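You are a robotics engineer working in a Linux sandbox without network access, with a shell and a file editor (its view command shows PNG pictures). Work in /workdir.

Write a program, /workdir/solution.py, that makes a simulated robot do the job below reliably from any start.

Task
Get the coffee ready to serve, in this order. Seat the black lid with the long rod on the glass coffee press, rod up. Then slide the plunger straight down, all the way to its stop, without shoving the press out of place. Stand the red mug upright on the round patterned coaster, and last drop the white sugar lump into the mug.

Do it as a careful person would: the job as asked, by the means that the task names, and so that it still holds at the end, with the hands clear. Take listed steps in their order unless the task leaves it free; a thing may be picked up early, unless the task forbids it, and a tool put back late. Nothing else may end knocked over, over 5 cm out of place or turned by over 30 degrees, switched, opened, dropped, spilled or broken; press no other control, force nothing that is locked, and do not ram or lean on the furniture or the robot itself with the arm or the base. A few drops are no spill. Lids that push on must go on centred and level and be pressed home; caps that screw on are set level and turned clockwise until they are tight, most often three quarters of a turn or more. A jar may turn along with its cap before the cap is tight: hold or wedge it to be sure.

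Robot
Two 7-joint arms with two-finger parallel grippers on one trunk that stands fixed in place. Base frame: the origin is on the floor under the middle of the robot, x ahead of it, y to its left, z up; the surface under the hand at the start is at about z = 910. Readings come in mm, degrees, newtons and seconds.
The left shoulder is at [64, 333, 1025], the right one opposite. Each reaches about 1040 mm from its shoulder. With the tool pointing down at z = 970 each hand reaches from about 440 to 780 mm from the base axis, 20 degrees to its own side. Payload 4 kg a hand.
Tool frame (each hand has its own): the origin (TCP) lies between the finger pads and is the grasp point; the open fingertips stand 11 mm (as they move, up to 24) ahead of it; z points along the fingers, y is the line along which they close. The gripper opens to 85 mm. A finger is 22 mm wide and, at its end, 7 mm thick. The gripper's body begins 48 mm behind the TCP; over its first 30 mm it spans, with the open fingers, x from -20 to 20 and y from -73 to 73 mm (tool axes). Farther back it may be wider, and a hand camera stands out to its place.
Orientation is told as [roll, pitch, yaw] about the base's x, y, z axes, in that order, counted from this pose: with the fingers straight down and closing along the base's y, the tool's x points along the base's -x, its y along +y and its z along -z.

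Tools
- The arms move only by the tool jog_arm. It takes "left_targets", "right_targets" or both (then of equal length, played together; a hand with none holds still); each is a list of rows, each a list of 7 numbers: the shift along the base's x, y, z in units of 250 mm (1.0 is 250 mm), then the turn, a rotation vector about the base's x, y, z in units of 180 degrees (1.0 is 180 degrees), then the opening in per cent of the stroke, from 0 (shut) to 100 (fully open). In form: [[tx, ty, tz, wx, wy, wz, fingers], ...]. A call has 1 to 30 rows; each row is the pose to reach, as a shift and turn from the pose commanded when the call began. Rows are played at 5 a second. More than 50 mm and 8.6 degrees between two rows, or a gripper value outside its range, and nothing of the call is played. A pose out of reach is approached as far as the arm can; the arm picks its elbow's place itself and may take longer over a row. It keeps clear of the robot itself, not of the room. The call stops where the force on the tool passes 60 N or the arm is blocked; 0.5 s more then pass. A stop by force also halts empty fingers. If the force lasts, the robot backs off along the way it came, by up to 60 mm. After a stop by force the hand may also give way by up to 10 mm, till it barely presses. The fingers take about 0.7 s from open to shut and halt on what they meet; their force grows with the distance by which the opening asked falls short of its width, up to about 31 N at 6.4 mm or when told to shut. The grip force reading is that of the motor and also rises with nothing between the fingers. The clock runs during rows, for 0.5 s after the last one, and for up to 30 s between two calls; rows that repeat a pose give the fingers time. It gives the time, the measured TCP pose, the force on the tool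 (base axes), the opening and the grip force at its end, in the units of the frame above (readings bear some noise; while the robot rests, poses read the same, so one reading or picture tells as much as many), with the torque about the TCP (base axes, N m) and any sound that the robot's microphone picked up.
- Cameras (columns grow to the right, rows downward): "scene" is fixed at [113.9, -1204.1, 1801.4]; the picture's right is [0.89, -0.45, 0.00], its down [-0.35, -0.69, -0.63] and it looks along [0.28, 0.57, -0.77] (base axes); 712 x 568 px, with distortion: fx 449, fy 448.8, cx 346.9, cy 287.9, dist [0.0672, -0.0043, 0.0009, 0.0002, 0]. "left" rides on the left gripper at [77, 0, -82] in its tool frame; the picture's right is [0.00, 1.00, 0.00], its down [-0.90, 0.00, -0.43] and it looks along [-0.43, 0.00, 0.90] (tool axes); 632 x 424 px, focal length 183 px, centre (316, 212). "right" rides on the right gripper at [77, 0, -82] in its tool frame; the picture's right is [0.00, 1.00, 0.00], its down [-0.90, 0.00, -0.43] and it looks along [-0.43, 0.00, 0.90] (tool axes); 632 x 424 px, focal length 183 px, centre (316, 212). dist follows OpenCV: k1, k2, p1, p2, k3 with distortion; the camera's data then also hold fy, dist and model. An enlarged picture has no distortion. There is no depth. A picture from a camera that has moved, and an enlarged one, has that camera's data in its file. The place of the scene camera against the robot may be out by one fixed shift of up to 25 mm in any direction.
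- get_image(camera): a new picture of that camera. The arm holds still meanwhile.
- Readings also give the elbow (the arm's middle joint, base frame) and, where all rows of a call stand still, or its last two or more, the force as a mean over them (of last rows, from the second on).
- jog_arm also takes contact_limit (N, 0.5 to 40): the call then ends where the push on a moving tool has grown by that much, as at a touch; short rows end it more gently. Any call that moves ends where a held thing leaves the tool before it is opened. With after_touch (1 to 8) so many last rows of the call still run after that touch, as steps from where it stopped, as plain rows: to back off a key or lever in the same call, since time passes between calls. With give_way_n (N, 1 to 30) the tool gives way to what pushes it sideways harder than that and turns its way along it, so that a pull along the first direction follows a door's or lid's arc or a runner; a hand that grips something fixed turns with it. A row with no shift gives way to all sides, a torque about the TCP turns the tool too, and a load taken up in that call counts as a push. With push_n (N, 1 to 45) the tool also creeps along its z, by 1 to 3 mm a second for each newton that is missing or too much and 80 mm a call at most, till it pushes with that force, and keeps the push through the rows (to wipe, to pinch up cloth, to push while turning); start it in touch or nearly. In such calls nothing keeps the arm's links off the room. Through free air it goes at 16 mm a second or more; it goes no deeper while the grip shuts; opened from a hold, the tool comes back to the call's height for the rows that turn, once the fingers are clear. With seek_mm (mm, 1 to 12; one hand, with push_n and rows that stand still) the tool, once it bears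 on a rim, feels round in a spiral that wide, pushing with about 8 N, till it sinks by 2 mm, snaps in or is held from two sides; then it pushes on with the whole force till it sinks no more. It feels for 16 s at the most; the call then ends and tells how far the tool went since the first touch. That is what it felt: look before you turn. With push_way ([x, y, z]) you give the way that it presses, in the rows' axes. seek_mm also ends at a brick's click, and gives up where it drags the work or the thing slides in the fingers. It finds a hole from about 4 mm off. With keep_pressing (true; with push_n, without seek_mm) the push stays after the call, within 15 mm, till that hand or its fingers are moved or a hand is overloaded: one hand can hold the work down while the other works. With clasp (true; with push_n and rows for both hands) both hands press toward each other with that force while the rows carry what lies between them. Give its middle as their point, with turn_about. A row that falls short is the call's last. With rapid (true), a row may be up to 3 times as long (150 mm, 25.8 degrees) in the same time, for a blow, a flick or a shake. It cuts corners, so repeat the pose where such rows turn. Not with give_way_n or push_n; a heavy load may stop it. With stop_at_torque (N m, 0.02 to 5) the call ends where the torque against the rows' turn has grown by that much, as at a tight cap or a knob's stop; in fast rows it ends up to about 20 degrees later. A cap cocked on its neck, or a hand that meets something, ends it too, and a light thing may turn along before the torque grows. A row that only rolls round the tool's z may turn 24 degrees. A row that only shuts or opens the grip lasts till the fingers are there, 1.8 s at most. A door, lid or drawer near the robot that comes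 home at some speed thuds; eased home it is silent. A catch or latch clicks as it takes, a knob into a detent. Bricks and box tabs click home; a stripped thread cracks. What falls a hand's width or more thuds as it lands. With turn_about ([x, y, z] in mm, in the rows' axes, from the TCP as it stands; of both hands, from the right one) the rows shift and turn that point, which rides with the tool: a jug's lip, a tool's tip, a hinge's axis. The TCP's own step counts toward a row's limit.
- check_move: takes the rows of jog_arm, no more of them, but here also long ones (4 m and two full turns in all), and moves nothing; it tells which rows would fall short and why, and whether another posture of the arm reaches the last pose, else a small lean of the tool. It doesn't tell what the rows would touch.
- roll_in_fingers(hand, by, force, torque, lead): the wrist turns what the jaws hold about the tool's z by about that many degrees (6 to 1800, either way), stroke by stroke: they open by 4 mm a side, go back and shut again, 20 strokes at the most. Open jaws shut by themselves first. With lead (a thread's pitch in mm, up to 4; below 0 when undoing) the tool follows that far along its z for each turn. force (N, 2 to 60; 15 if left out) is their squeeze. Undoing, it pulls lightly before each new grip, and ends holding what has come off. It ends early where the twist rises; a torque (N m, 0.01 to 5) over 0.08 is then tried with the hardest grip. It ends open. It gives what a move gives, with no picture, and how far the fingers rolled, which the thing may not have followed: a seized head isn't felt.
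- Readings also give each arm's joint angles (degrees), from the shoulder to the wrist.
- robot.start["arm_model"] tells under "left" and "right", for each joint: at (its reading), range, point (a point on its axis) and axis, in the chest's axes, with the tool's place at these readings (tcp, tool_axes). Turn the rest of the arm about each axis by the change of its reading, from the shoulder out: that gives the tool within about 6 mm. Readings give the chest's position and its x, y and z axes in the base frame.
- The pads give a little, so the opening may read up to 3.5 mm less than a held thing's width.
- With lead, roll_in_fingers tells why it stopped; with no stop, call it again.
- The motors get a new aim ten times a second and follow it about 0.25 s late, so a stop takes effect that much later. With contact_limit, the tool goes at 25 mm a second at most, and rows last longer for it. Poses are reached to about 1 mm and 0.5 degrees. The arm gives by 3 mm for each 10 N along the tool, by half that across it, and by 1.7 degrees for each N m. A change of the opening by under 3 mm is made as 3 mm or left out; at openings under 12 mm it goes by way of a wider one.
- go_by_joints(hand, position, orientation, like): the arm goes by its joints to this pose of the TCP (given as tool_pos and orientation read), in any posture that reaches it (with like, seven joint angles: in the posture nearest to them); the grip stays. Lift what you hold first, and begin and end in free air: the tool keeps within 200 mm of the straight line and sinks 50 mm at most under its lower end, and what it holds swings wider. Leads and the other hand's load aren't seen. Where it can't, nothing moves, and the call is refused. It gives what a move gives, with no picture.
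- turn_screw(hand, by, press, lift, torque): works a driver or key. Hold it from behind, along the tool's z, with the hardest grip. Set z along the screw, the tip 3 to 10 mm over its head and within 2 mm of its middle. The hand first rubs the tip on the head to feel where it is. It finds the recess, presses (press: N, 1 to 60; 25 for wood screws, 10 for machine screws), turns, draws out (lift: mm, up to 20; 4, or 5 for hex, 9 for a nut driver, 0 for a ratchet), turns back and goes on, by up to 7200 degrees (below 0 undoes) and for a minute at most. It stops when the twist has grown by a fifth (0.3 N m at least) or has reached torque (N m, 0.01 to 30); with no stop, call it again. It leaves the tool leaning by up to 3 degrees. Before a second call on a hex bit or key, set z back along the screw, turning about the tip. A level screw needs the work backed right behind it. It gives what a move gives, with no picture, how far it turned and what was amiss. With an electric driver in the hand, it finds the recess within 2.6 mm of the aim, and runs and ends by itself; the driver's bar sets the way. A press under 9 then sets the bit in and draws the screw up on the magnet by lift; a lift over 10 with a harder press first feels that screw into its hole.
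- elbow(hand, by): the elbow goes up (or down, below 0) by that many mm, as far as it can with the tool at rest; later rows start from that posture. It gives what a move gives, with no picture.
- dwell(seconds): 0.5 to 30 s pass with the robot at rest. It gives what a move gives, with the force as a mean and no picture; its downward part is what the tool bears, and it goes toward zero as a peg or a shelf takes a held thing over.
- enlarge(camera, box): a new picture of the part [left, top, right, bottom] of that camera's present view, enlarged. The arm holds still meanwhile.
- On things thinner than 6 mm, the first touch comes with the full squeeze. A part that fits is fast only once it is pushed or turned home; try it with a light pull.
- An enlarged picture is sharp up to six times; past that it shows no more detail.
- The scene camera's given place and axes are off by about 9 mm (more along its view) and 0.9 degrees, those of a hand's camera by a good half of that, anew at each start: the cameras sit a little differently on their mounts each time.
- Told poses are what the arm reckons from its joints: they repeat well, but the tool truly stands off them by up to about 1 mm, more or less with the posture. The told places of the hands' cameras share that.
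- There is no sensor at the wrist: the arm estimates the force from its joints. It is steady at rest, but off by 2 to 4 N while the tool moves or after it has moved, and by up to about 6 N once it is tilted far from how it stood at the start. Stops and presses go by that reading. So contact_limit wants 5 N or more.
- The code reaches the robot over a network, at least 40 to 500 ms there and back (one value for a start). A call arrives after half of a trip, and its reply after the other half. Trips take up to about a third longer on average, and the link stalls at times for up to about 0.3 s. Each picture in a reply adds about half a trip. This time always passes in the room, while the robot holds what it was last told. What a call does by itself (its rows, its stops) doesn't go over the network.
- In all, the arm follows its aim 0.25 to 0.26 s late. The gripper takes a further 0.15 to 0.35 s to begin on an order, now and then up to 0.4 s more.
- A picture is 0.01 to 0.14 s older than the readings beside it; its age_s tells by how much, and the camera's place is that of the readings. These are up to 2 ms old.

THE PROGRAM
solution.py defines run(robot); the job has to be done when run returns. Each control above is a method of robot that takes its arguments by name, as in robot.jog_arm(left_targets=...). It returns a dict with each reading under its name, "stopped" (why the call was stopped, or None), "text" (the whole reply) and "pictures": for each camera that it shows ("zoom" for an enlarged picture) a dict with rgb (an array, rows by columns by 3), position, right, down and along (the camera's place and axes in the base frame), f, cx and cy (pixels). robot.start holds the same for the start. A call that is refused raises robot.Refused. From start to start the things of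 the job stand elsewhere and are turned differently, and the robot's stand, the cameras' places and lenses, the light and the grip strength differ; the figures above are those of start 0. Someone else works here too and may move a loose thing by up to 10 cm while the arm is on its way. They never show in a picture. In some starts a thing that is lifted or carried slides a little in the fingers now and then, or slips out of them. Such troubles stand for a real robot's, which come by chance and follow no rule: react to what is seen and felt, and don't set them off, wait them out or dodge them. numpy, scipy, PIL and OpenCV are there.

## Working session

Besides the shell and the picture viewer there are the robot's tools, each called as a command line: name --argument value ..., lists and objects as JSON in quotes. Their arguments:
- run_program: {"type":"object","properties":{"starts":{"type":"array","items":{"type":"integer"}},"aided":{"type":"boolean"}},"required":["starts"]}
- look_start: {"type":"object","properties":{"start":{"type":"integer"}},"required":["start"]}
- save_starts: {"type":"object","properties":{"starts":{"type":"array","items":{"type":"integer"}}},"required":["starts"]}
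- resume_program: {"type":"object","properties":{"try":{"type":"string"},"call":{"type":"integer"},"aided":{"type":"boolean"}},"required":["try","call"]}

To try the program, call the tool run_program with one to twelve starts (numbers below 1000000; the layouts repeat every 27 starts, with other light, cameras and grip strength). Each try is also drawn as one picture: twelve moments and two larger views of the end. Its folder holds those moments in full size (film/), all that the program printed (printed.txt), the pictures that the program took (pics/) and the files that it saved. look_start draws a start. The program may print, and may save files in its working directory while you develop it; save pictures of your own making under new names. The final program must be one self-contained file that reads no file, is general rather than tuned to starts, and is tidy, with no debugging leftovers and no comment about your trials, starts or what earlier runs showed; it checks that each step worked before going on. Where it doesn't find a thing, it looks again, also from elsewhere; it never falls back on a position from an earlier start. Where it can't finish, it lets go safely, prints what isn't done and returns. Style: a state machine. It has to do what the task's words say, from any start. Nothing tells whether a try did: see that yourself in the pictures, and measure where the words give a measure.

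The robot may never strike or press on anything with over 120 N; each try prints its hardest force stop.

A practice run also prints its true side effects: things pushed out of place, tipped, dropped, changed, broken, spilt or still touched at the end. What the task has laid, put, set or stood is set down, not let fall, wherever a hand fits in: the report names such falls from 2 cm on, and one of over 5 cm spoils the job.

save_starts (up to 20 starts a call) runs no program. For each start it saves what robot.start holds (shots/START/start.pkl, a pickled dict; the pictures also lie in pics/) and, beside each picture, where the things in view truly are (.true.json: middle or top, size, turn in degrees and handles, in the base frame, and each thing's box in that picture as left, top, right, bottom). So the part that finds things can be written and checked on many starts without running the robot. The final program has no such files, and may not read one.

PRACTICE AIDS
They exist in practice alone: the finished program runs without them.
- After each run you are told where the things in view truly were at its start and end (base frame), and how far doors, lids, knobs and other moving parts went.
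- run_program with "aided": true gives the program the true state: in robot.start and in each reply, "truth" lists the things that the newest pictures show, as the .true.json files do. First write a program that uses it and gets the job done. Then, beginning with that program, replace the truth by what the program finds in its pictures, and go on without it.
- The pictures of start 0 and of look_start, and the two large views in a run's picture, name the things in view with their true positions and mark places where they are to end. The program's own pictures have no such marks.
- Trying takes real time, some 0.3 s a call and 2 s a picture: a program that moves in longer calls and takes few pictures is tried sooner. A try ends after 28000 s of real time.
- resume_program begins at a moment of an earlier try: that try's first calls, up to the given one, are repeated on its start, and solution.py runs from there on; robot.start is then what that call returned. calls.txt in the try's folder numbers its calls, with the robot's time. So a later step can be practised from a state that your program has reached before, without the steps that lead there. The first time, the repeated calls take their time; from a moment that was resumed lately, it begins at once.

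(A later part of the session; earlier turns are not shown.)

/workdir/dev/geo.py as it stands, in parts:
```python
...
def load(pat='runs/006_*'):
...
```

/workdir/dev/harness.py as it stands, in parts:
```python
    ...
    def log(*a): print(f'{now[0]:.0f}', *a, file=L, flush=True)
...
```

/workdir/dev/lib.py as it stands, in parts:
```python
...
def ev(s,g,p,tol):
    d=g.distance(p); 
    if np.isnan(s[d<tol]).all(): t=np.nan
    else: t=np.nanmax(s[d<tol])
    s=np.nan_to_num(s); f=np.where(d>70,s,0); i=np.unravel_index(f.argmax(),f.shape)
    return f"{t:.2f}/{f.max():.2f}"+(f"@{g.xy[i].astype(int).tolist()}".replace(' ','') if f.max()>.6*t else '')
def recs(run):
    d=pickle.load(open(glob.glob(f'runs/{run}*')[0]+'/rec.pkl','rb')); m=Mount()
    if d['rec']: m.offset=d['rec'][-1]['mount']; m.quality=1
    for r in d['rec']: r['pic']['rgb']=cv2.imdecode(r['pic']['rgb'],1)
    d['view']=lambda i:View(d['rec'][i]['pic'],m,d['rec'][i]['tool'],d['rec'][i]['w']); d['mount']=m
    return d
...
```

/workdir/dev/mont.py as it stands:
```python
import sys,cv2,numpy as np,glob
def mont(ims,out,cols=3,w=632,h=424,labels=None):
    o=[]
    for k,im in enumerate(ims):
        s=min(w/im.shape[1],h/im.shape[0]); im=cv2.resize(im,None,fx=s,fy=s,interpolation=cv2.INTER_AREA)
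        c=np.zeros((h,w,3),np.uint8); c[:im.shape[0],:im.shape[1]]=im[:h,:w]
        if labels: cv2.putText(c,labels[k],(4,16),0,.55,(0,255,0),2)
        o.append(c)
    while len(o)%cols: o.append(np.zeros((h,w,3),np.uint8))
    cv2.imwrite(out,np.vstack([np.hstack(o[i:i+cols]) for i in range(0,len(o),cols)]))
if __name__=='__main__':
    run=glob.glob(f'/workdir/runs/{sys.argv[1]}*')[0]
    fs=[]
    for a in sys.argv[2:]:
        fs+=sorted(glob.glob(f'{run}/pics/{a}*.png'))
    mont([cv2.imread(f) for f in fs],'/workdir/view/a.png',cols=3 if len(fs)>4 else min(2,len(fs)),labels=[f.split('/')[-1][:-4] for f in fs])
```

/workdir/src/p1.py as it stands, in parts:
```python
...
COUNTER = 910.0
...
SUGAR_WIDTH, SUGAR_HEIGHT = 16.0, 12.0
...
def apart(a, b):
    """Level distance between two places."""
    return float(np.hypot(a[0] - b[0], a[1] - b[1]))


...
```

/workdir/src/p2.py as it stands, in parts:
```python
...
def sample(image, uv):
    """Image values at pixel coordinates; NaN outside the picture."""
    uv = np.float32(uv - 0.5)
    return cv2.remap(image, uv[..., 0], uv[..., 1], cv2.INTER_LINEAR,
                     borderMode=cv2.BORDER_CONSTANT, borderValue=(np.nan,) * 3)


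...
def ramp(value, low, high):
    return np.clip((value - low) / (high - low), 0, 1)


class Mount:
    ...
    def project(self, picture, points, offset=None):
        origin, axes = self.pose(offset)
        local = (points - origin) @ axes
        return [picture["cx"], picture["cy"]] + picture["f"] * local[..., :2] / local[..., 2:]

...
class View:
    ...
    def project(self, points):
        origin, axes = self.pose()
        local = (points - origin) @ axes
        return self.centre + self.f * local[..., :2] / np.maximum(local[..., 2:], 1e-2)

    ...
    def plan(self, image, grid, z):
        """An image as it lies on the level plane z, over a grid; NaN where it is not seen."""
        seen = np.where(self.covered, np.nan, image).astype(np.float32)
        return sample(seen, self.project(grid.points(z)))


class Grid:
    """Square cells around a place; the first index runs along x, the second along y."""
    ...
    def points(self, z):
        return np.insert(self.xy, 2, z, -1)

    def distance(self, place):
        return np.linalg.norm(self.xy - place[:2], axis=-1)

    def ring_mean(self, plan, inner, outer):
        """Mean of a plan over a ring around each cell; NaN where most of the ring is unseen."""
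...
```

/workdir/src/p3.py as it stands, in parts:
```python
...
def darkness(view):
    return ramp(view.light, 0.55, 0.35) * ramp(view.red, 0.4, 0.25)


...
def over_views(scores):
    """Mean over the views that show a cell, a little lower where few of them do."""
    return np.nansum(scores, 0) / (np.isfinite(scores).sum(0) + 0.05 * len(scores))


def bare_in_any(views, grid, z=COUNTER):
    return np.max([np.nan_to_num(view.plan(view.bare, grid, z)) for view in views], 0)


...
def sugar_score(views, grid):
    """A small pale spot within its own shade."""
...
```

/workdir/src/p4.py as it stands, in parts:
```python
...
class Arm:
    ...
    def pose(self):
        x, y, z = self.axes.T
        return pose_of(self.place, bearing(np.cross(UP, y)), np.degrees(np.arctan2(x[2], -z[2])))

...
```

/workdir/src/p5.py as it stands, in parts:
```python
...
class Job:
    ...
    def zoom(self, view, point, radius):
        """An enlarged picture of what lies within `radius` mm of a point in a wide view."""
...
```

```bash
cd /workdir && ls runs | tail -20; for s in 4 7 8 9 11; do echo "--- $s"; awk '/== pick_sugar/{f=1} f' runs/019_start$s/log.txt | grep -v "  jog\|  go_\|route" | cut -c1-130 | head -32; done
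```

```text
015_start0
015_start1
015_start3
016_start0
017_start0
017_start1
018_start0
018_start2
018_start3
018_start4
018_start5
018_start6
019_start10
019_start11
019_start12
019_start4
019_start6
019_start7
019_start8
019_start9
--- 4
198 == pick_sugar
206 pic 33 [ 536.9  452.4 1033.9   62.3   24.6] f183 q0.98
206 pic 34 [ 536.9  452.4 1033.9   62.3   24.6] f1030 q0.98
206 measure sugar True [553.6 484.  910. ] err [-0.4  0. ]
212 pic 35 [ 548.8  477.6 1006.9   56.2   40.1] f183 q0.98
212 pic 36 [ 548.8  477.6 1006.9   56.2   40.1] f1099 q0.98
212 measure sugar True [600.1 589.  910. ] err [ 46.1 105. ]
212 SETBACK there is no safe pose to pick up the sugar
212 == recover
218 == pick_sugar
224 pic 37 [ 591.6  476.5 1041.7   85.7   14.9] f183 q0.98
224 pic 38 [ 591.6  476.5 1041.7   85.7   14.9] f1069 q0.98
224 measure sugar True [554.1 484.5 910. ] err [0.1 0.5]
230 pic 39 [ 550.   478.6 1008.1   56.1   30.1] f183 q0.98
230 pic 40 [ 550.   478.6 1008.1   56.1   30.1] f1019 q0.98
230 measure sugar True [588.2 586.6 910. ] err [ 34.2 102.6]
230 SETBACK there is no safe pose to pick up the sugar
230 == recover
237 == pick_sugar
239 pic 41 [ 580.9  490.9 1033.    86.    25.3] f183 q0.98
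239 pic 42 [ 580.9  490.9 1033.    86.    25.3] f1061 q0.98
239 pic 43 [ 580.9  490.9 1033.    86.    25.3] f1046 q0.98
239 measure sugar True [553.7 484.6 910. ] err [-0.3  0.6]
246 pic 44 [ 549.3  478.5 1008.4   55.9   29.6] f183 q0.98
246 pic 45 [ 549.3  478.5 1008.4   55.9   29.6] f1006 q0.98
246 measure sugar True [587.2 584.1 910. ] err [ 33.2 100.1]
246 SETBACK there is no safe pose to pick up the sugar
246 == recover
252 == pick_sugar
255 pic 46 [ 581.3  501.7 1041.4   86.1   15. ] f183 q0.98
255 pic 47 [ 581.3  501.7 1041.4   86.1   15. ] f1089 q0.98
255 measure sugar True [557.7 482.1 910. ] err [ 3.7 -1.9]
--- 7
196 == pick_sugar
199 pic 36 [ 800.7  268.7 1033.    -5.    24.8] f183 q0.98
199 pic 37 [ 800.7  268.7 1033.    -5.    24.8] f968 q0.98
199 measure sugar True [837.9 266.  910. ] err [-0.1 -1. ]
204 pic 38 [ 831.   266.2 1008.1   -5.9   25. ] f183 q0.98
204 pic 39 [ 831.   266.2 1008.1   -5.9   25. ] f870 q0.98
204 measure sugar True [838.9 265.5 910. ] err [ 0.9 -1.5]
213 == drop_sugar
221 pic 40 [ 949.1  400.9 1064.8    4.6   50.1] f183 q0.98
221 measure mug False [957.8 401.1 910. ] err None
221 SETBACK the mug is not below the sugar
221 == recover
239 == check
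242 pic 41 [ 901.2  397.  1087.9    4.    44.8] f183 q0.98
242 measure mug True [958.  401.1 910. ] err [ 0.1 -2.1]
242 pic 42 [ 901.2  397.  1087.9    4.    44.8] f183 q0.98
242 pic 43 [ 901.2  397.  1087.9    4.    44.8] f1099 q0.98
242 measure mug True [958.  401.1 910. ] err [-0.  -2.1]
245 pic 44 [ 792.5  388.5 1029.5    4.4   35.3] f183 q0.98
245 pic 45 [ 792.5  388.5 1029.5    4.4   35.3] f802 q0.98
245 under 0.72 3.7
245 cpu 24.880920867
--- 8
350 == pick_sugar
366 pic 57 [ 303.7 -196.2 1034.1   29.9   25. ] f183 q0.97
366 pic 58 [ 303.7 -196.2 1034.1   29.9   25. ] f1089 q0.97
366 measure sugar True [ 280.  -259.4  910. ] err [-125.   385.6]
375 pic 59 [ 279.1 -260.4 1006.3   40.     5.1] f183 q0.97
375 pic 60 [ 279.1 -260.4 1006.3   40.     5.1] f842 q0.97
375 measure sugar True [ 372.3 -159.9  910. ] err [-32.7 485.1]
381 pic 61 [ 368.2 -163.1 1008.2   43.9   15.1] f183 q0.97
381 pic 62 [ 368.2 -163.1 1008.2   43.9   15.1] f1069 q0.97
381 pic 63 [ 368.2 -163.1 1008.2   43.9   15.1] f1091 q0.97
381 measure sugar True [ 288.8 -247.4  910. ] err [-116.2  397.6]
388 pic 64 [ 286.1 -249.6 1006.8   44.1   10. ] f183 q0.97
388 pic 65 [ 286.1 -249.6 1006.8   44.1   10. ] f851 q0.97
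388 measure sugar True [ 360.5 -159.9  910. ] err [-44.5 485.1]
393 pic 66 [ 357.3 -163.6 1008.6   48.    14.8] f183 q0.97
393 pic 67 [ 357.3 -163.6 1008.6   48.    14.8] f1059 q0.97
393 pic 68 [ 357.3 -163.6 1008.6   48.    14.8] f868 q0.97
393 pic 69 [ 357.3 -163.6 1008.6   48.    14.8] f880 q0.97
393 measure sugar False [ 360.5 -159.9  910. ] err None
402 pic 70 [ 329.9 -177.8 1033.4   30.4   25.1] f183 q0.97
402 pic 71 [ 329.9 -177.8 1033.4   30.4   25.1] f1006 q0.97
402 pic 72 [ 329.9 -177.8 1033.4   30.4   25.1] f1089 q0.97
402 pic 73 [ 329.9 -177.8 1033.4   30.4   25.1] f1091 q0.97
402 pic 74 [ 329.9 -177.8 1033.4   30.4   25.1] f1006 q0.97
402 measure sugar True [ 357.5 -148.9  910. ] err [-47.5 496.1]
402 SETBACK the sugar does not stay in its place
402 == recover
411 == pick_sugar
414 pic 75 [ 327.3 -168.  1033.3   31.8   24.8] f183 q0.97
414 pic 76 [ 327.3 -168.  1033.3   31.8   24.8] f1089 q0.97
414 measure sugar True [ 283.  -234.9  910. ] err [-122.   410.1]
422 pic 77 [ 280.8 -237.7 1007.7   51.9   10.1] f183 q0.97
--- 9
185 == pick_sugar
188 pic 36 [ 787.2  252.7 1033.5   -6.4   24.8] f183 q0.96
188 pic 37 [ 787.2  252.7 1033.5   -6.4   24.8] f1099 q0.96
188 pic 38 [ 787.2  252.7 1033.5   -6.4   24.8] f1089 q0.96
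188 pic 39 [ 787.2  252.7 1033.5   -6.4   24.8] f1091 q0.96
188 measure sugar False None err None
193 pic 40 [ 606.1  254.1 1034.    -8.2   24.9] f183 q0.96
193 pic 41 [ 606.1  254.1 1034.    -8.2   24.9] f1032 q0.96
193 pic 42 [ 606.1  254.1 1034.    -8.2   24.9] f1059 q0.96
193 pic 43 [ 606.1  254.1 1034.    -8.2   24.9] f1099 q0.96
193 measure sugar False None err None
203 pic 44 [ 495.7  439.3 1034.    77.6   25.1] f183 q0.96
203 pic 45 [ 495.7  439.3 1034.    77.6   25.1] f1049 q0.96
203 pic 46 [ 495.7  439.3 1034.    77.6   25.1] f1046 q0.96
203 pic 47 [ 495.7  439.3 1034.    77.6   25.1] f1091 q0.96
203 measure sugar True [578.6 537.5 910. ] err [78.6 62.5]
203 SETBACK there is no safe pose to pick up the sugar
203 == recover
210 == pick_sugar
212 pic 48 [ 540.8  450.3 1033.2   67.3   25.1] f183 q0.96
212 pic 49 [ 540.8  450.3 1033.2   67.3   25.1] f1091 q0.96
212 pic 50 [ 540.8  450.3 1033.2   67.3   25.1] f1040 q0.96
212 pic 51 [ 540.8  450.3 1033.2   67.3   25.1] f1049 q0.96
212 pic 52 [ 540.8  450.3 1033.2   67.3   25.1] f1061 q0.96
212 measure sugar True [569.1 538.5 910. ] err [69.1 63.5]
220 pic 53 [ 571.3  528.5 1004.6  105.2   54.9] f183 q0.96
220 pic 54 [ 571.3  528.5 1004.6  105.2   54.9] f1099 q0.96
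220 pic 55 [ 571.3  528.5 1004.6  105.2   54.9] f922 q0.96
220 measure sugar True [566.1 546.  910. ] err [66.1 71. ]
220 SETBACK there is no safe pose to pick up the sugar
220 == recover
227 == pick_sugar
--- 11
377 == pick_sugar
380 pic 62 [ 310.8 -700.7 1034.   -56.2   24.8] f183 q0.90
380 pic 63 [ 310.8 -700.7 1034.   -56.2   24.8] f1059 q0.90
380 measure sugar True [ 281.5 -699.5  910. ] err [-302.5 -126.5]
386 pic 64 [ 278.3 -695.6 1007.3  -49.8   15.1] f183 q0.90
386 pic 65 [ 278.3 -695.6 1007.3  -49.8   15.1] f868 q0.90
386 pic 66 [ 278.3 -695.6 1007.3  -49.8   15.1] f895 q0.90
386 measure sugar True [ 274.  -703.5  910. ] err [-310.  -130.5]
394 pic 67 [ 273.9 -698.5 1008.   -90.    14.7] f183 q0.90
394 pic 68 [ 273.9 -698.5 1008.   -90.    14.7] f890 q0.90
394 measure sugar True [ 279.  -720.5  910. ] err [-305.  -147.5]
398 pic 69 [ 278.8 -715.2 1008.1  -90.1   15.2] f183 q0.90
398 pic 70 [ 278.8 -715.2 1008.1  -90.1   15.2] f880 q0.90
398 measure sugar True [ 282.  -733.5  910. ] err [-302.  -160.5]
403 pic 71 [ 282.  -728.6 1007.9  -90.    15.1] f183 q0.90
403 pic 72 [ 282.  -728.6 1007.9  -90.    15.1] f1099 q0.90
403 pic 73 [ 282.  -728.6 1007.9  -90.    15.1] f880 q0.90
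403 pic 74 [ 282.  -728.6 1007.9  -90.    15.1] f900 q0.90
403 measure sugar True [ 272. -728.  910.] err [-312. -155.]
403 SETBACK the sugar does not stay in its place
403 == recover
410 == pick_sugar
413 pic 75 [ 255.2 -697.1 1033.7  -62.3   24.9] f183 q0.90
413 pic 76 [ 255.2 -697.1 1033.7  -62.3   24.9] f1089 q0.90
413 pic 77 [ 255.2 -697.1 1033.7  -62.3   24.9] f1030 q0.90
413 measure sugar True [ 264.5 -731.5  910. ] err [-319.5 -158.5]
420 pic 78 [ 265.1 -726.3 1007.7  -95.7   14.8] f183 q0.90
420 pic 79 [ 265.1 -726.3 1007.7  -95.7   14.8] f890 q0.90
420 pic 80 [ 265.1 -726.3 1007.7  -95.7   14.8] f890 q0.90
420 pic 81 [ 265.1 -726.3 1007.7  -95.7   14.8] f895 q0.90
420 measure sugar True [ 259. -722.  910.] err [-325. -149.]
426 pic 82 [ 258.9 -716.7 1007.6  -90.3   15.2] f183 q0.90
```

```bash
cd /workdir && cat > dev/t1.py <<'E'
exec(open('dev/lib.py').read())
ims=[]
for run,ids in (('019_start4',(33,34,35,36)),('019_start8',(57,58,59,60)),('019_start11',(62,63,64,65)),('019_start9',(36,37,44,47))):
    d=recs(run)
    for i in ids:
        v=d['view'](i); im=v.picture['rgb'][...,::-1].copy()
        T=d['rec'][i]['T']
        if 'sugar' in T:
            p=v.project(T['sugar']).astype(int); cv2.circle(im,tuple(map(int,p)),int(14*v.f/200),(0,0,255),1)
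        ims.append(cv2.resize(im,(474,318),interpolation=cv2.INTER_AREA))
mont(ims,'view/a.png',4)
E
python dev/t1.py; grep -h leads runs/019_start{8,9,11}/log.txt | grep -o "'sugar.*"; grep -h "TRUTH" runs/019_start{8,9,11}/log.txt | grep sugar
```

```text
'sugar': [([334.0, -179.0], 471), ([404.0, -647.0], 2), ([292.0, -1199.0], 565)]}
'sugar': [([500.0, 476.0], 1), ([347.0, 605.0], 201), ([768.0, 390.0], 281)]}
'sugar': [([823.0, 249.0], 394), ([641.0, 249.0], 266), ([503.0, 474.0], 3)]}
'sugar': [([501.0, 474.0], 1), ([385.0, 419.0], 128), ([927.0, 395.0], 434)]}
'sugar': [([296.0, -272.0], 417), ([585.0, -572.0], 1), ([346.0, -176.0], 463)]}
'sugar': [([330.0, -730.0], 298), ([299.0, -966.0], 486), ([298.0, -660.0], 299)]}
```

View /workdir/view/a.png

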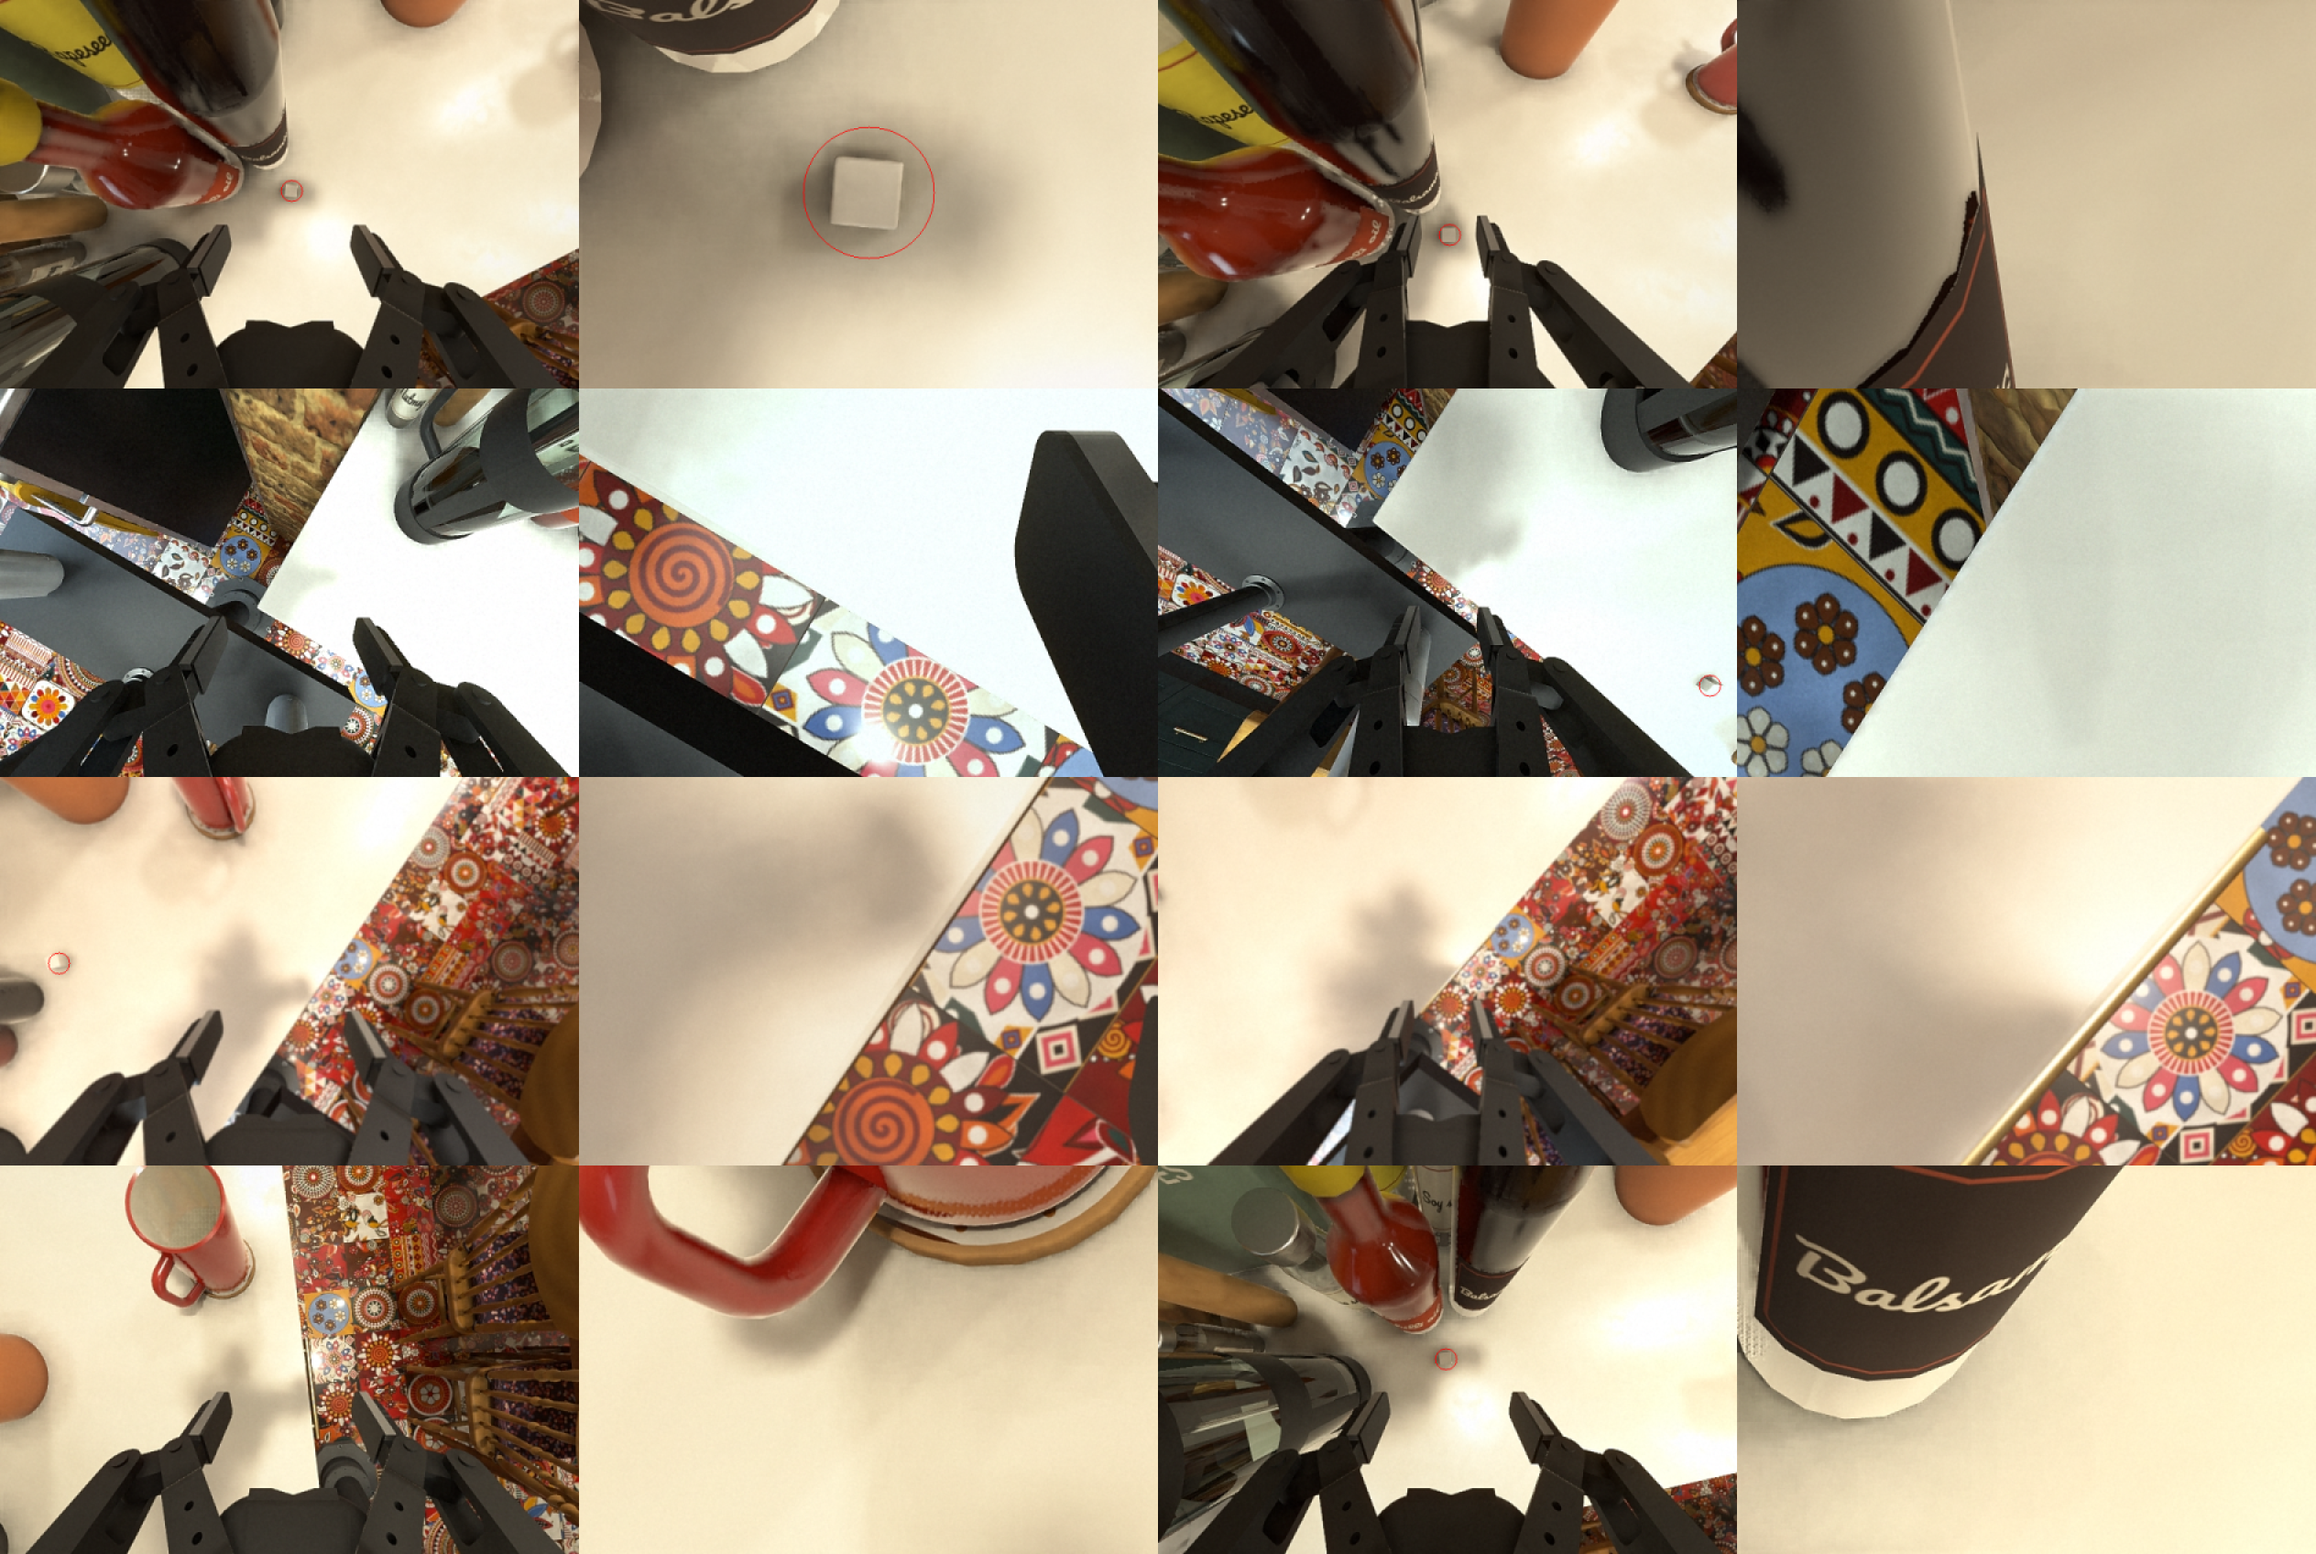

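```bash
cd /workdir && ls -d runs/*/ | wc -l; ls runs/*/rec.pkl | cut -d/ -f2 | tr '\n' ' '; cat > dev/t1.py <<'E'
exec(open('dev/lib.py').read())
ims=[]
for run in sorted(glob.glob('runs/01[5-9]*')):
    try: d=recs(run[5:]+'')
    except Exception as e: print(run,e); continue
    row=[]
    for i,r in enumerate(d['rec']):
        T=r['T']
        if 'sugar' not in T or r['load'] or T['sugar'][2]>920 or r['pic']['f']>200: continue
        v=d['view'](i); uv=v.project(T['sugar']); dist=np.linalg.norm(v.pose()[0]-T['sugar'])
        if not(10<uv[0]<622 and 10<uv[1]<414) or v.covered[int(uv[1]),int(uv[0])] or dist>700: continue
        g=Grid(T['sugar'],40,.7); p=sample(np.float32(v.picture['rgb']),v.project(g.points(920)))
        p=np.nan_to_num(p).astype('u1')[...,::-1].copy(); cv2.putText(p,f'{run[7:8]}.{run[14:]} {i} {dist:.0f}',(1,10),0,.35,(0,0,255),1); row.append(p)
    row=row[:7]+row[7:][-3:]
    if len(row)>3: ims+=row+[row[0]*0]*(10-len(row))
mont(ims[-160:],'view/a.png',20)
E
python dev/t1.py
```

```text
48
006_start1 006_start10 006_start11 006_start15 006_start19 006_start2 006_start25 006_start4 008_start0 009_start0 010_start0 010_start3 011_start0 011_start3 012_start0 012_start2 012_start24 012_start3 013_start2 013_start24 014_start0 014_start1 014_start3 015_start0 015_start1 015_start3 017_start0 017_start1 018_start0 018_start2 018_start3 018_start4 018_start5 018_start6 019_start10 019_start11 019_start12 019_start4 019_start6 019_start7 019_start8 019_start9 runs/016_start0 [Errno 2] No such file or directory: 'runs/016_start0/rec.pkl'
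```

View /workdir/view/a.png

```text
read_image /workdir/view/a.png failed: ret.returncode=1, ret.stderr=b'convert: the picture is 12640x3392 pixels; each side may be at most 4096\n'
```

```bash
cd /workdir && cat dev/mont.py; python -c "
import cv2
a=cv2.imread('view/a.png'); print(a.shape)"
```

```text
import sys,cv2,numpy as np,glob
def mont(ims,out,cols=3,w=632,h=424,labels=None):
    o=[]
    for k,im in enumerate(ims):
        s=min(w/im.shape[1],h/im.shape[0]); im=cv2.resize(im,None,fx=s,fy=s,interpolation=cv2.INTER_AREA)
        c=np.zeros((h,w,3),np.uint8); c[:im.shape[0],:im.shape[1]]=im[:h,:w]
        if labels: cv2.putText(c,labels[k],(4,16),0,.55,(0,255,0),2)
        o.append(c)
    while len(o)%cols: o.append(np.zeros((h,w,3),np.uint8))
    cv2.imwrite(out,np.vstack([np.hstack(o[i:i+cols]) for i in range(0,len(o),cols)]))
if __name__=='__main__':
    run=glob.glob(f'/workdir/runs/{sys.argv[1]}*')[0]
    fs=[]
    for a in sys.argv[2:]:
        fs+=sorted(glob.glob(f'{run}/pics/{a}*.png'))
    mont([cv2.imread(f) for f in fs],'/workdir/view/a.png',cols=3 if len(fs)>4 else min(2,len(fs)),labels=[f.split('/')[-1][:-4] for f in fs])
(3392, 12640, 3)
```

```bash
cd /workdir && sed -i "s/mont(ims\[-160:\],'view\/a.png',20)/mont(ims[-160:],'view\/a.png',20,115,115)/" dev/t1.py && python dev/t1.py
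```

```text
runs/016_start0 [Errno 2] No such file or directory: 'runs/016_start0/rec.pkl'
```

View /workdir/view/a.png

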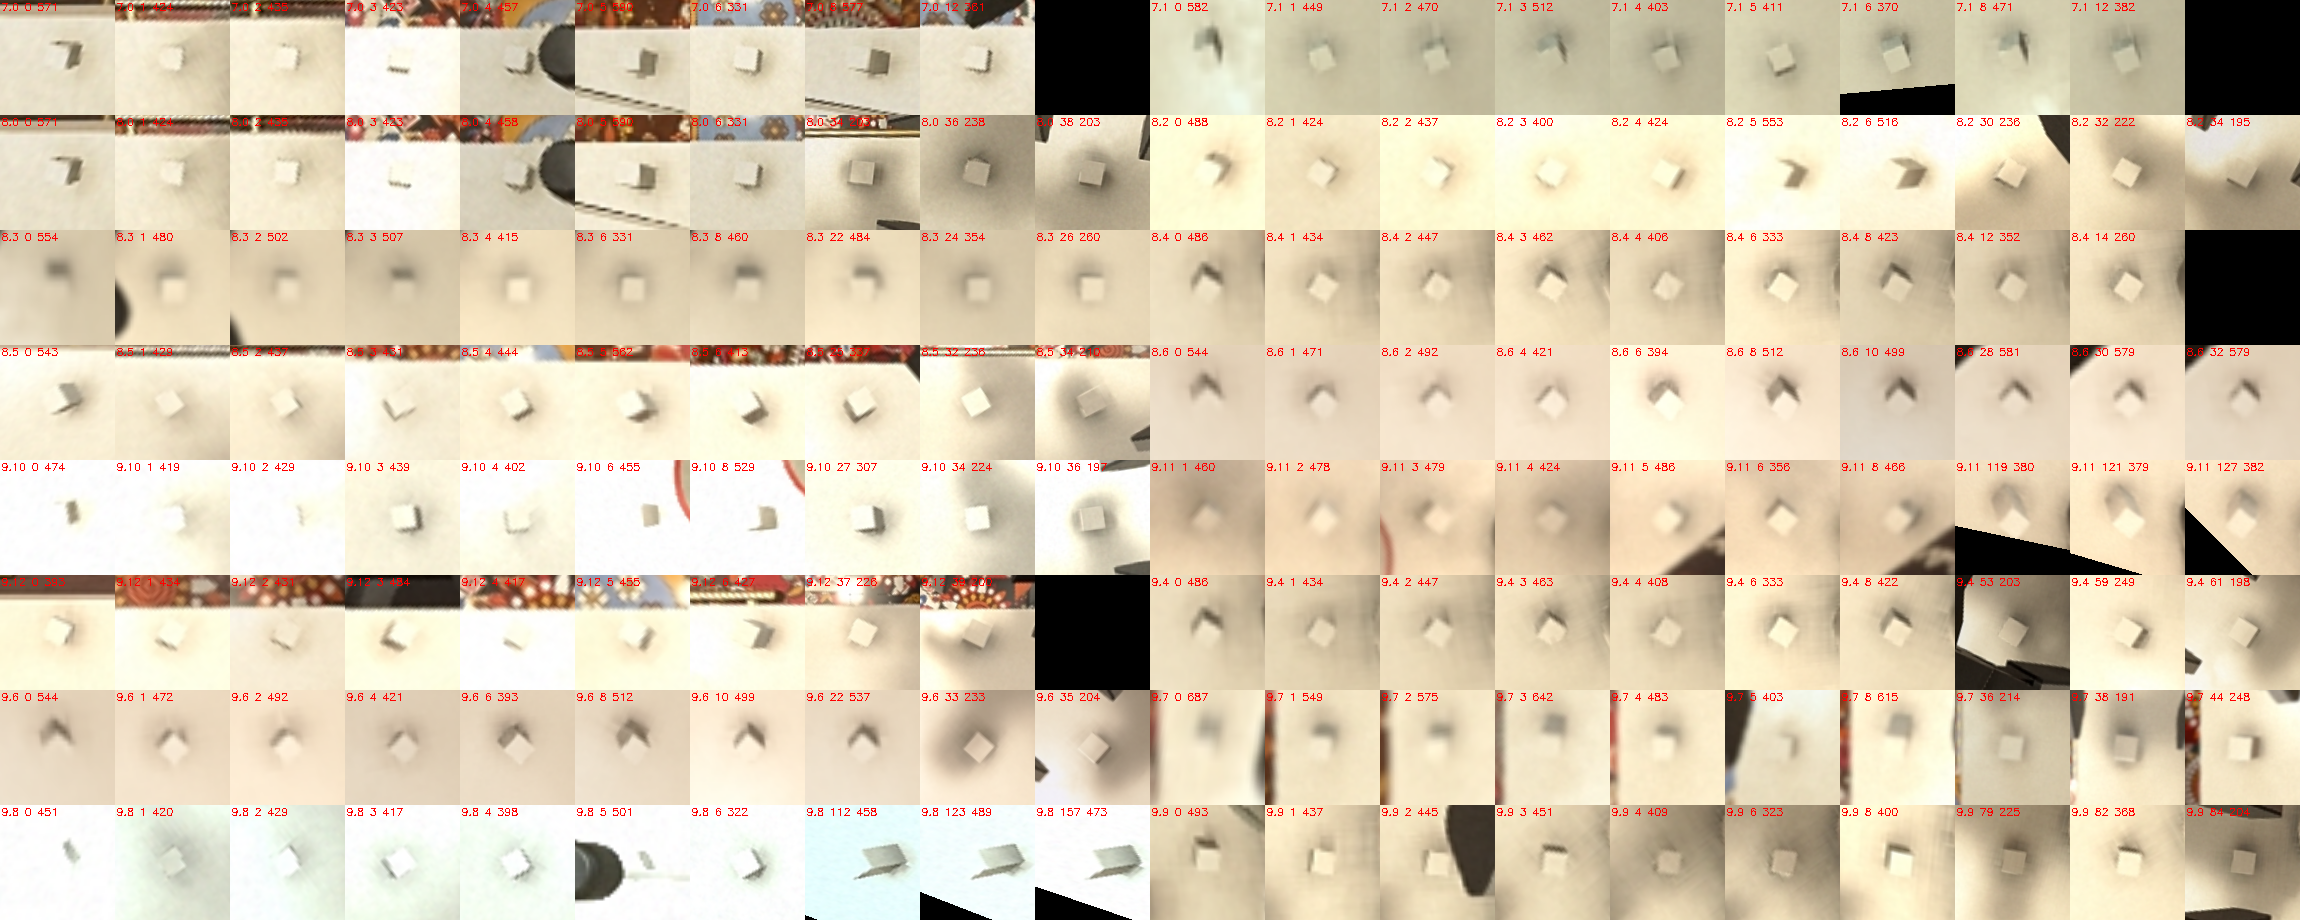

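```bash
cd /workdir && cat > dev/mk_sugar.py <<'E'
exec(open('dev/lib.py').read())
out={}
for run in sorted(glob.glob('runs/01[2-9]*')):
    try: d=recs(run[5:])
    except Exception as e: continue
    if len(d['rec'])<7: continue
    S=[r['T']['sugar'] for r in d['rec'][:8] if 'sugar' in r['T']]
    if not S: print(run,'no sugar'); continue
    sv=[i for i in range(6) if d['rec'][i]['pic']['f']<200]
    close=[];zoom=[]
    for i,r in enumerate(d['rec']):
        T=r['T']
        if i<6 or 'sugar' not in T or r['load'] or T['sugar'][2]>920: continue
        v=d['view'](i); uv=v.project(T['sugar']); dist=np.linalg.norm(v.pose()[0]-T['sugar'])
        inv=(10<uv[0]<622 and 10<uv[1]<414) and not v.covered[int(uv[1]),int(uv[0])]
        if r['pic']['f']<200:
            if inv and apart(v.pose()[0],T['sugar'])<130: close.append((i,T['sugar']))
        else: zoom.append((i,T['sugar'],inv))
    out[run[5:]]=dict(survey=sv,S=S[-1],close=close,zoom=zoom)
    print(run,len(sv),len(close),len(zoom),sum(z[2] for z in zoom))
pickle.dump(out,open('dev/sugar.pkl','wb'))
E
python dev/mk_sugar.py
cat > dev/t2.py <<'E'
exec(open('dev/lib.py').read())
D=pickle.load(open('dev/sugar.pkl','rb'))
def sharp(view):
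    l=np.log(view.light+0.05).astype('f4')
    return np.abs(cv2.GaussianBlur(l,(0,0),0.7)-cv2.GaussianBlur(l,(0,0),1.8))
def new_score(views,grid,a=12,b=17,c=23,k=2.0):
    z,scores=COUNTER+SUGAR_HEIGHT/2,[]
    for view in views:
        edges=view.plan(sharp(view),grid,z)
        inner,outer=grid.ring_mean(edges,0,a),grid.ring_mean(edges,b,c)
        other=np.maximum(darkness(view),ramp(np.abs(view.red)+np.abs(view.yellow),0.15,0.3))
        clean=ramp(grid.ring_mean(view.plan(other,grid,z),0,18),0.15,0.04)
        scores.append(ramp(inner/(outer+0.001),1.2,4)*clean)
    return over_views(scores)*ramp(grid.ring_mean(bare_in_any(views,grid),16,26),0.5,0.8)
if __name__=='__main__':
  for run,e in D.items():
    if run<'017': continue
    d=recs(run); V=[d['view'](i) for i in e['survey']]
    g=Grid(e['S'],600,3)
    print(run,'old',ev(sugar_score(V,g),g,e['S'],8),'new',ev(new_score(V,g),g,e['S'],8),end=' | ')
    for i,S in e['close'][:5]:
        v=d['view'](i); g=Grid(S,160,2)
        print(i,ev(sugar_score([v],g),g,S,6).split('@')[0],ev(new_score([v],g),g,S,6).split('@')[0],end='; ')
    print()
E
python dev/t2.py
```

```text
runs/012_start0 6 2 4 2
runs/012_start2 6 9 5 0
runs/012_start24 6 0 4 0
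runs/012_start3 6 2 4 2
runs/013_start2 6 0 4 0
runs/013_start24 6 0 4 0
runs/014_start0 6 5 5 2
runs/014_start1 6 11 5 0
runs/014_start3 6 2 5 1
runs/015_start0 6 7 12 6
runs/015_start1 6 2 8 2
runs/015_start3 6 8 5 1
runs/017_start0 6 2 4 2
runs/017_start1 6 0 4 0
runs/018_start0 6 8 12 7
runs/018_start2 6 3 10 2
runs/018_start3 6 6 10 3
runs/018_start4 6 2 5 0
runs/018_start5 6 2 10 2
runs/018_start6 6 0 12 0
runs/019_start10 6 2 11 2
runs/019_start11 6 2 68 0
runs/019_start12 6 2 11 2
runs/019_start4 6 14 28 7
runs/019_start6 6 2 11 2
runs/019_start7 6 4 13 2
runs/019_start8 6 8 96 5
runs/019_start9 6 9 46 12
017_start0 old 0.64/0.70@[900,-984] new 0.79/0.37 | 6 0.95/0.35 0.95/0.03; 12 0.95/0.29 0.95/0.04; 
017_start1 old 0.78/0.60@[1140,292] new 0.95/0.30 | 
018_start0 old 0.70/0.59@[900,-972] new 0.80/0.41 | 6 0.95/0.34 0.95/0.03; 12 0.95/0.35 0.95/0.03; 14 0.60/0.32 0.78/0.00; 30 0.26/0.23 0.23/0.00; 32 0.95/0.20 0.95/0.00; 
018_start2 old 0.57/0.49@[998,-1076] new 0.95/0.36 | 30 0.95/0.28 0.95/0.05; 32 0.95/0.40 0.95/0.01; 34 0.81/0.65 0.95/0.02; 
018_start3 old 0.72/0.54@[1192,241] new 0.94/0.34 | 6 0.95/0.39 0.95/0.22; 12 0.95/0.37 0.95/0.38; 14 0.95/0.55 0.95/0.17; 18 0.95/0.51 0.95/0.24; 24 0.95/0.38 0.95/0.30; 
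018_start4 old 0.93/0.46 new 0.94/0.36 | 12 0.95/0.51 0.95/0.78; 14 0.95/0.54 0.95/0.41; 
018_start5 old 0.71/0.39 new 0.95/0.48 | 32 0.95/0.24 0.95/0.00; 34 0.47/0.16 0.95/0.00; 
018_start6 old 0.82/0.55@[363,667] new 0.93/0.26 | 
019_start10 old 0.43/0.35@[564,-525] new 0.92/0.47 | 34 0.95/0.47 0.95/0.01; 36 0.78/0.35 0.92/0.00; 
019_start11 old 0.43/0.45@[995,-1110] new 0.89/0.31 | 11 0.00/0.45 0.00/0.40; 54 0.00/0.12 0.01/0.18; 
019_start12 old 0.51/0.49@[898,-1099] new 0.40/0.21 | 37 0.95/0.25 0.95/0.00; 39 0.50/0.33 0.27/0.08; 
019_start4 old 0.93/0.43 new 0.94/0.34 | 12 0.95/0.52 0.95/0.70; 14 0.95/0.62 0.95/0.58; 33 0.95/0.62 0.95/0.35; 35 0.31/0.60 0.47/0.37; 37 0.95/0.63 0.95/0.56; 
019_start6 old 0.85/0.60@[363,664] new 0.93/0.30 | 33 0.95/0.37 0.95/0.05; 35 0.95/0.38 0.95/0.01; 
019_start7 old 0.57/0.39@[811,864] new 0.95/0.20 | 34 0.95/0.70 0.95/0.06; 36 0.82/0.35 0.95/0.04; 38 0.78/0.38 0.95/0.02; 44 0.95/0.71 0.95/0.06; 
019_start8 old 0.44/0.48@[873,-1149] new 0.77/0.23 | 6 0.95/0.41 0.95/0.06; 12 0.95/0.38 0.95/0.12; 14 0.94/0.64 0.95/0.05; 18 0.95/0.43 0.95/0.05; 24 0.89/0.32 0.95/0.12; 
019_start9 old 0.87/0.45 new 0.94/0.22 | 6 0.95/0.83 0.95/0.18; 24 0.34/0.21 0.95/0.11; 44 0.00/0.46 0.26/0.08; 48 0.00/0.57 0.13/0.41; 56 0.20/0.58 0.47/0.40; 
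```

```bash
cd /workdir && cat > dev/t3.py <<'E'
exec(open('dev/lib.py').read())
D=pickle.load(open('dev/sugar.pkl','rb'))
def sharp(view,s1,s2):
    l=np.log(view.light+0.05).astype('f4')
    return np.abs(cv2.GaussianBlur(l,(0,0),s1)-cv2.GaussianBlur(l,(0,0),s2))
def new_score(views,grid,a=12,b=17,c=23,s1=.7,s2=1.8,fl=.002,cap=.02,p=1,z=6,mode=0):
    z,scores=COUNTER+z,[]
    for view in views:
        edges=view.plan(sharp(view,s1,s2),grid,z)
        if mode==0:
            e=np.minimum(edges,cap)
            r=np.log((grid.ring_mean(e,0,a)+1e-5)/(grid.ring_mean(e,b,c)+fl))
        else:
            e=np.log(edges+fl); r=(grid.ring_mean(e,0,a)-grid.ring_mean(e,b,c))
        other=np.maximum(darkness(view),ramp(np.abs(view.red)+np.abs(view.yellow),0.15,0.3))
        clean=ramp(grid.ring_mean(view.plan(other,grid,z),0,18),0.15,0.04)
        scores.append(ramp(r,0.1,2)*clean)
    return over_views(scores)*ramp(grid.ring_mean(bare_in_any(views,grid),16,26),0.5,0.8)
data=[]
for run,e in D.items():
    if run<'018' or run in('018_start4','018_start6'): continue
    d=recs(run); data.append((run,[d['view'](i) for i in e['survey']],e['S'],500,3))
    for i,S in e['close'][:8]:
        if run=='019_start11' or (run=='019_start9' and i in(44,48,56)): continue
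        data.append((f'{run}:{i}',[d['view'](i)],S,140,2))
def tf(s,g,p):
    s=np.nan_to_num(s); d=g.distance(p); return s[d<8].max(),s[d>50].max()
for kw in (dict(),dict(cap=.01),dict(cap=1),dict(fl=.001,cap=.01),dict(mode=1),dict(mode=1,fl=.004),dict(mode=1,s1=.5,s2=1.2),dict(mode=1,s1=1,s2=2),dict(mode=1,b=16,c=26),dict(s1=.5,s2=1.2,cap=.01,fl=.001),dict(mode=1,a=11,b=15,c=21,z=10)):
    R=np.array([tf(new_score(V,g,**kw),g,S) for n,V,S,h,c in data for g in [Grid(S,h,c)]])
    sv=np.array([len(x[1])>1 for x in data]); q=R[:,1]/np.maximum(R[:,0],1e-3)
    print(kw,'survey t',np.sort(R[sv,0])[:3],'f',np.sort(R[sv,1])[-2:],'q',np.sort(q[sv])[-3:],'| close t',np.sort(R[~sv,0])[:4],'f',np.sort(R[~sv,1])[-3:],'q',np.sort(q[~sv])[-4:],[data[i][0][9:] for i in np.argsort(q)[-3:]])
E
python dev/t3.py
```

```text
{} survey t [0.26 0.26 0.37] f [0.16 0.19] q [0.39 0.41 0.42] | close t [0.06 0.06 0.13 0.14] f [0.21 0.23 0.26] q [0.5  0.55 0.71 1.23] ['4:44', '4:39', '4:35']
{'cap': 0.01} survey t [0.07 0.08 0.12] f [0.07 0.1 ] q [0.47 0.48 0.8 ] | close t [0.   0.   0.01 0.02] f [0.1  0.11 0.12] q [0.68 0.7  0.75 2.57] ['4:33', '7', '4:35']
{'cap': 1} survey t [0.4  0.6  0.61] f [0.28 0.36] q [0.4  0.41 0.48] | close t [0.14 0.14 0.27 0.29] f [0.3  0.32 0.35] q [0.67 0.8  0.8  0.98] ['4:44', '4:39', '4:35']
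{'fl': 0.001, 'cap': 0.01} survey t [0.13 0.16 0.2 ] f [0.15 0.18] q [0.61 0.66 0.9 ] | close t [0.02 0.03 0.04 0.06] f [0.21 0.22 0.24] q [1.08 1.26 1.53 2.12] ['4:39', '9:64', '4:35']
{'mode': 1} survey t [0.55 0.63 0.65] f [0.4  0.41] q [0.52 0.54 0.6 ] | close t [0.13 0.15 0.24 0.24] f [0.36 0.39 0.44] q [0.88 0.89 1.19 1.52] ['4:44', '4:39', '4:35']
{'mode': 1, 'fl': 0.004} survey t [0.45 0.52 0.55] f [0.31 0.36] q [0.57 0.59 0.64] | close t [0.11 0.13 0.2  0.2 ] f [0.3  0.3  0.36] q [0.88 0.89 1.17 1.47] ['4:44', '4:39', '4:35']
{'mode': 1, 's1': 0.5, 's2': 1.2} survey t [0.54 0.55 0.56] f [0.38 0.39] q [0.56 0.57 0.57] | close t [0.1  0.1  0.19 0.2 ] f [0.3  0.33 0.37] q [0.87 0.93 1.26 1.72] ['4:44', '4:39', '4:35']
{'mode': 1, 's1': 1, 's2': 2} survey t [0.47 0.6  0.61] f [0.37 0.41] q [0.52 0.54 0.61] | close t [0.13 0.16 0.25 0.27] f [0.37 0.4  0.43] q [0.92 1.   1.12 1.49] ['9:64', '4:39', '4:35']
{'mode': 1, 'b': 16, 'c': 26} survey t [0.53 0.65 0.65] f [0.4  0.41] q [0.56 0.57 0.58] | close t [0.1  0.18 0.24 0.24] f [0.36 0.39 0.43] q [0.9  0.91 1.18 1.5 ] ['4:44', '4:39', '4:35']
{'s1': 0.5, 's2': 1.2, 'cap': 0.01, 'fl': 0.001} survey t [0.12 0.15 0.2 ] f [0.12 0.17] q [0.46 0.49 0.52] | close t [0.01 0.01 0.02 0.05] f [0.15 0.16 0.21] q [0.65 0.71 1.04 1.75] ['4:44', '4:39', '4:35']
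{'mode': 1, 'a': 11, 'b': 15, 'c': 21, 'z': 10} survey t [0.47 0.47 0.52] f [0.34 0.36] q [0.53 0.63 0.72] | close t [0.12 0.14 0.19 0.2 ] f [0.4  0.43 0.46] q [0.92 0.95 1.17 2.11] ['9:64', '4:39', '4:35']
```

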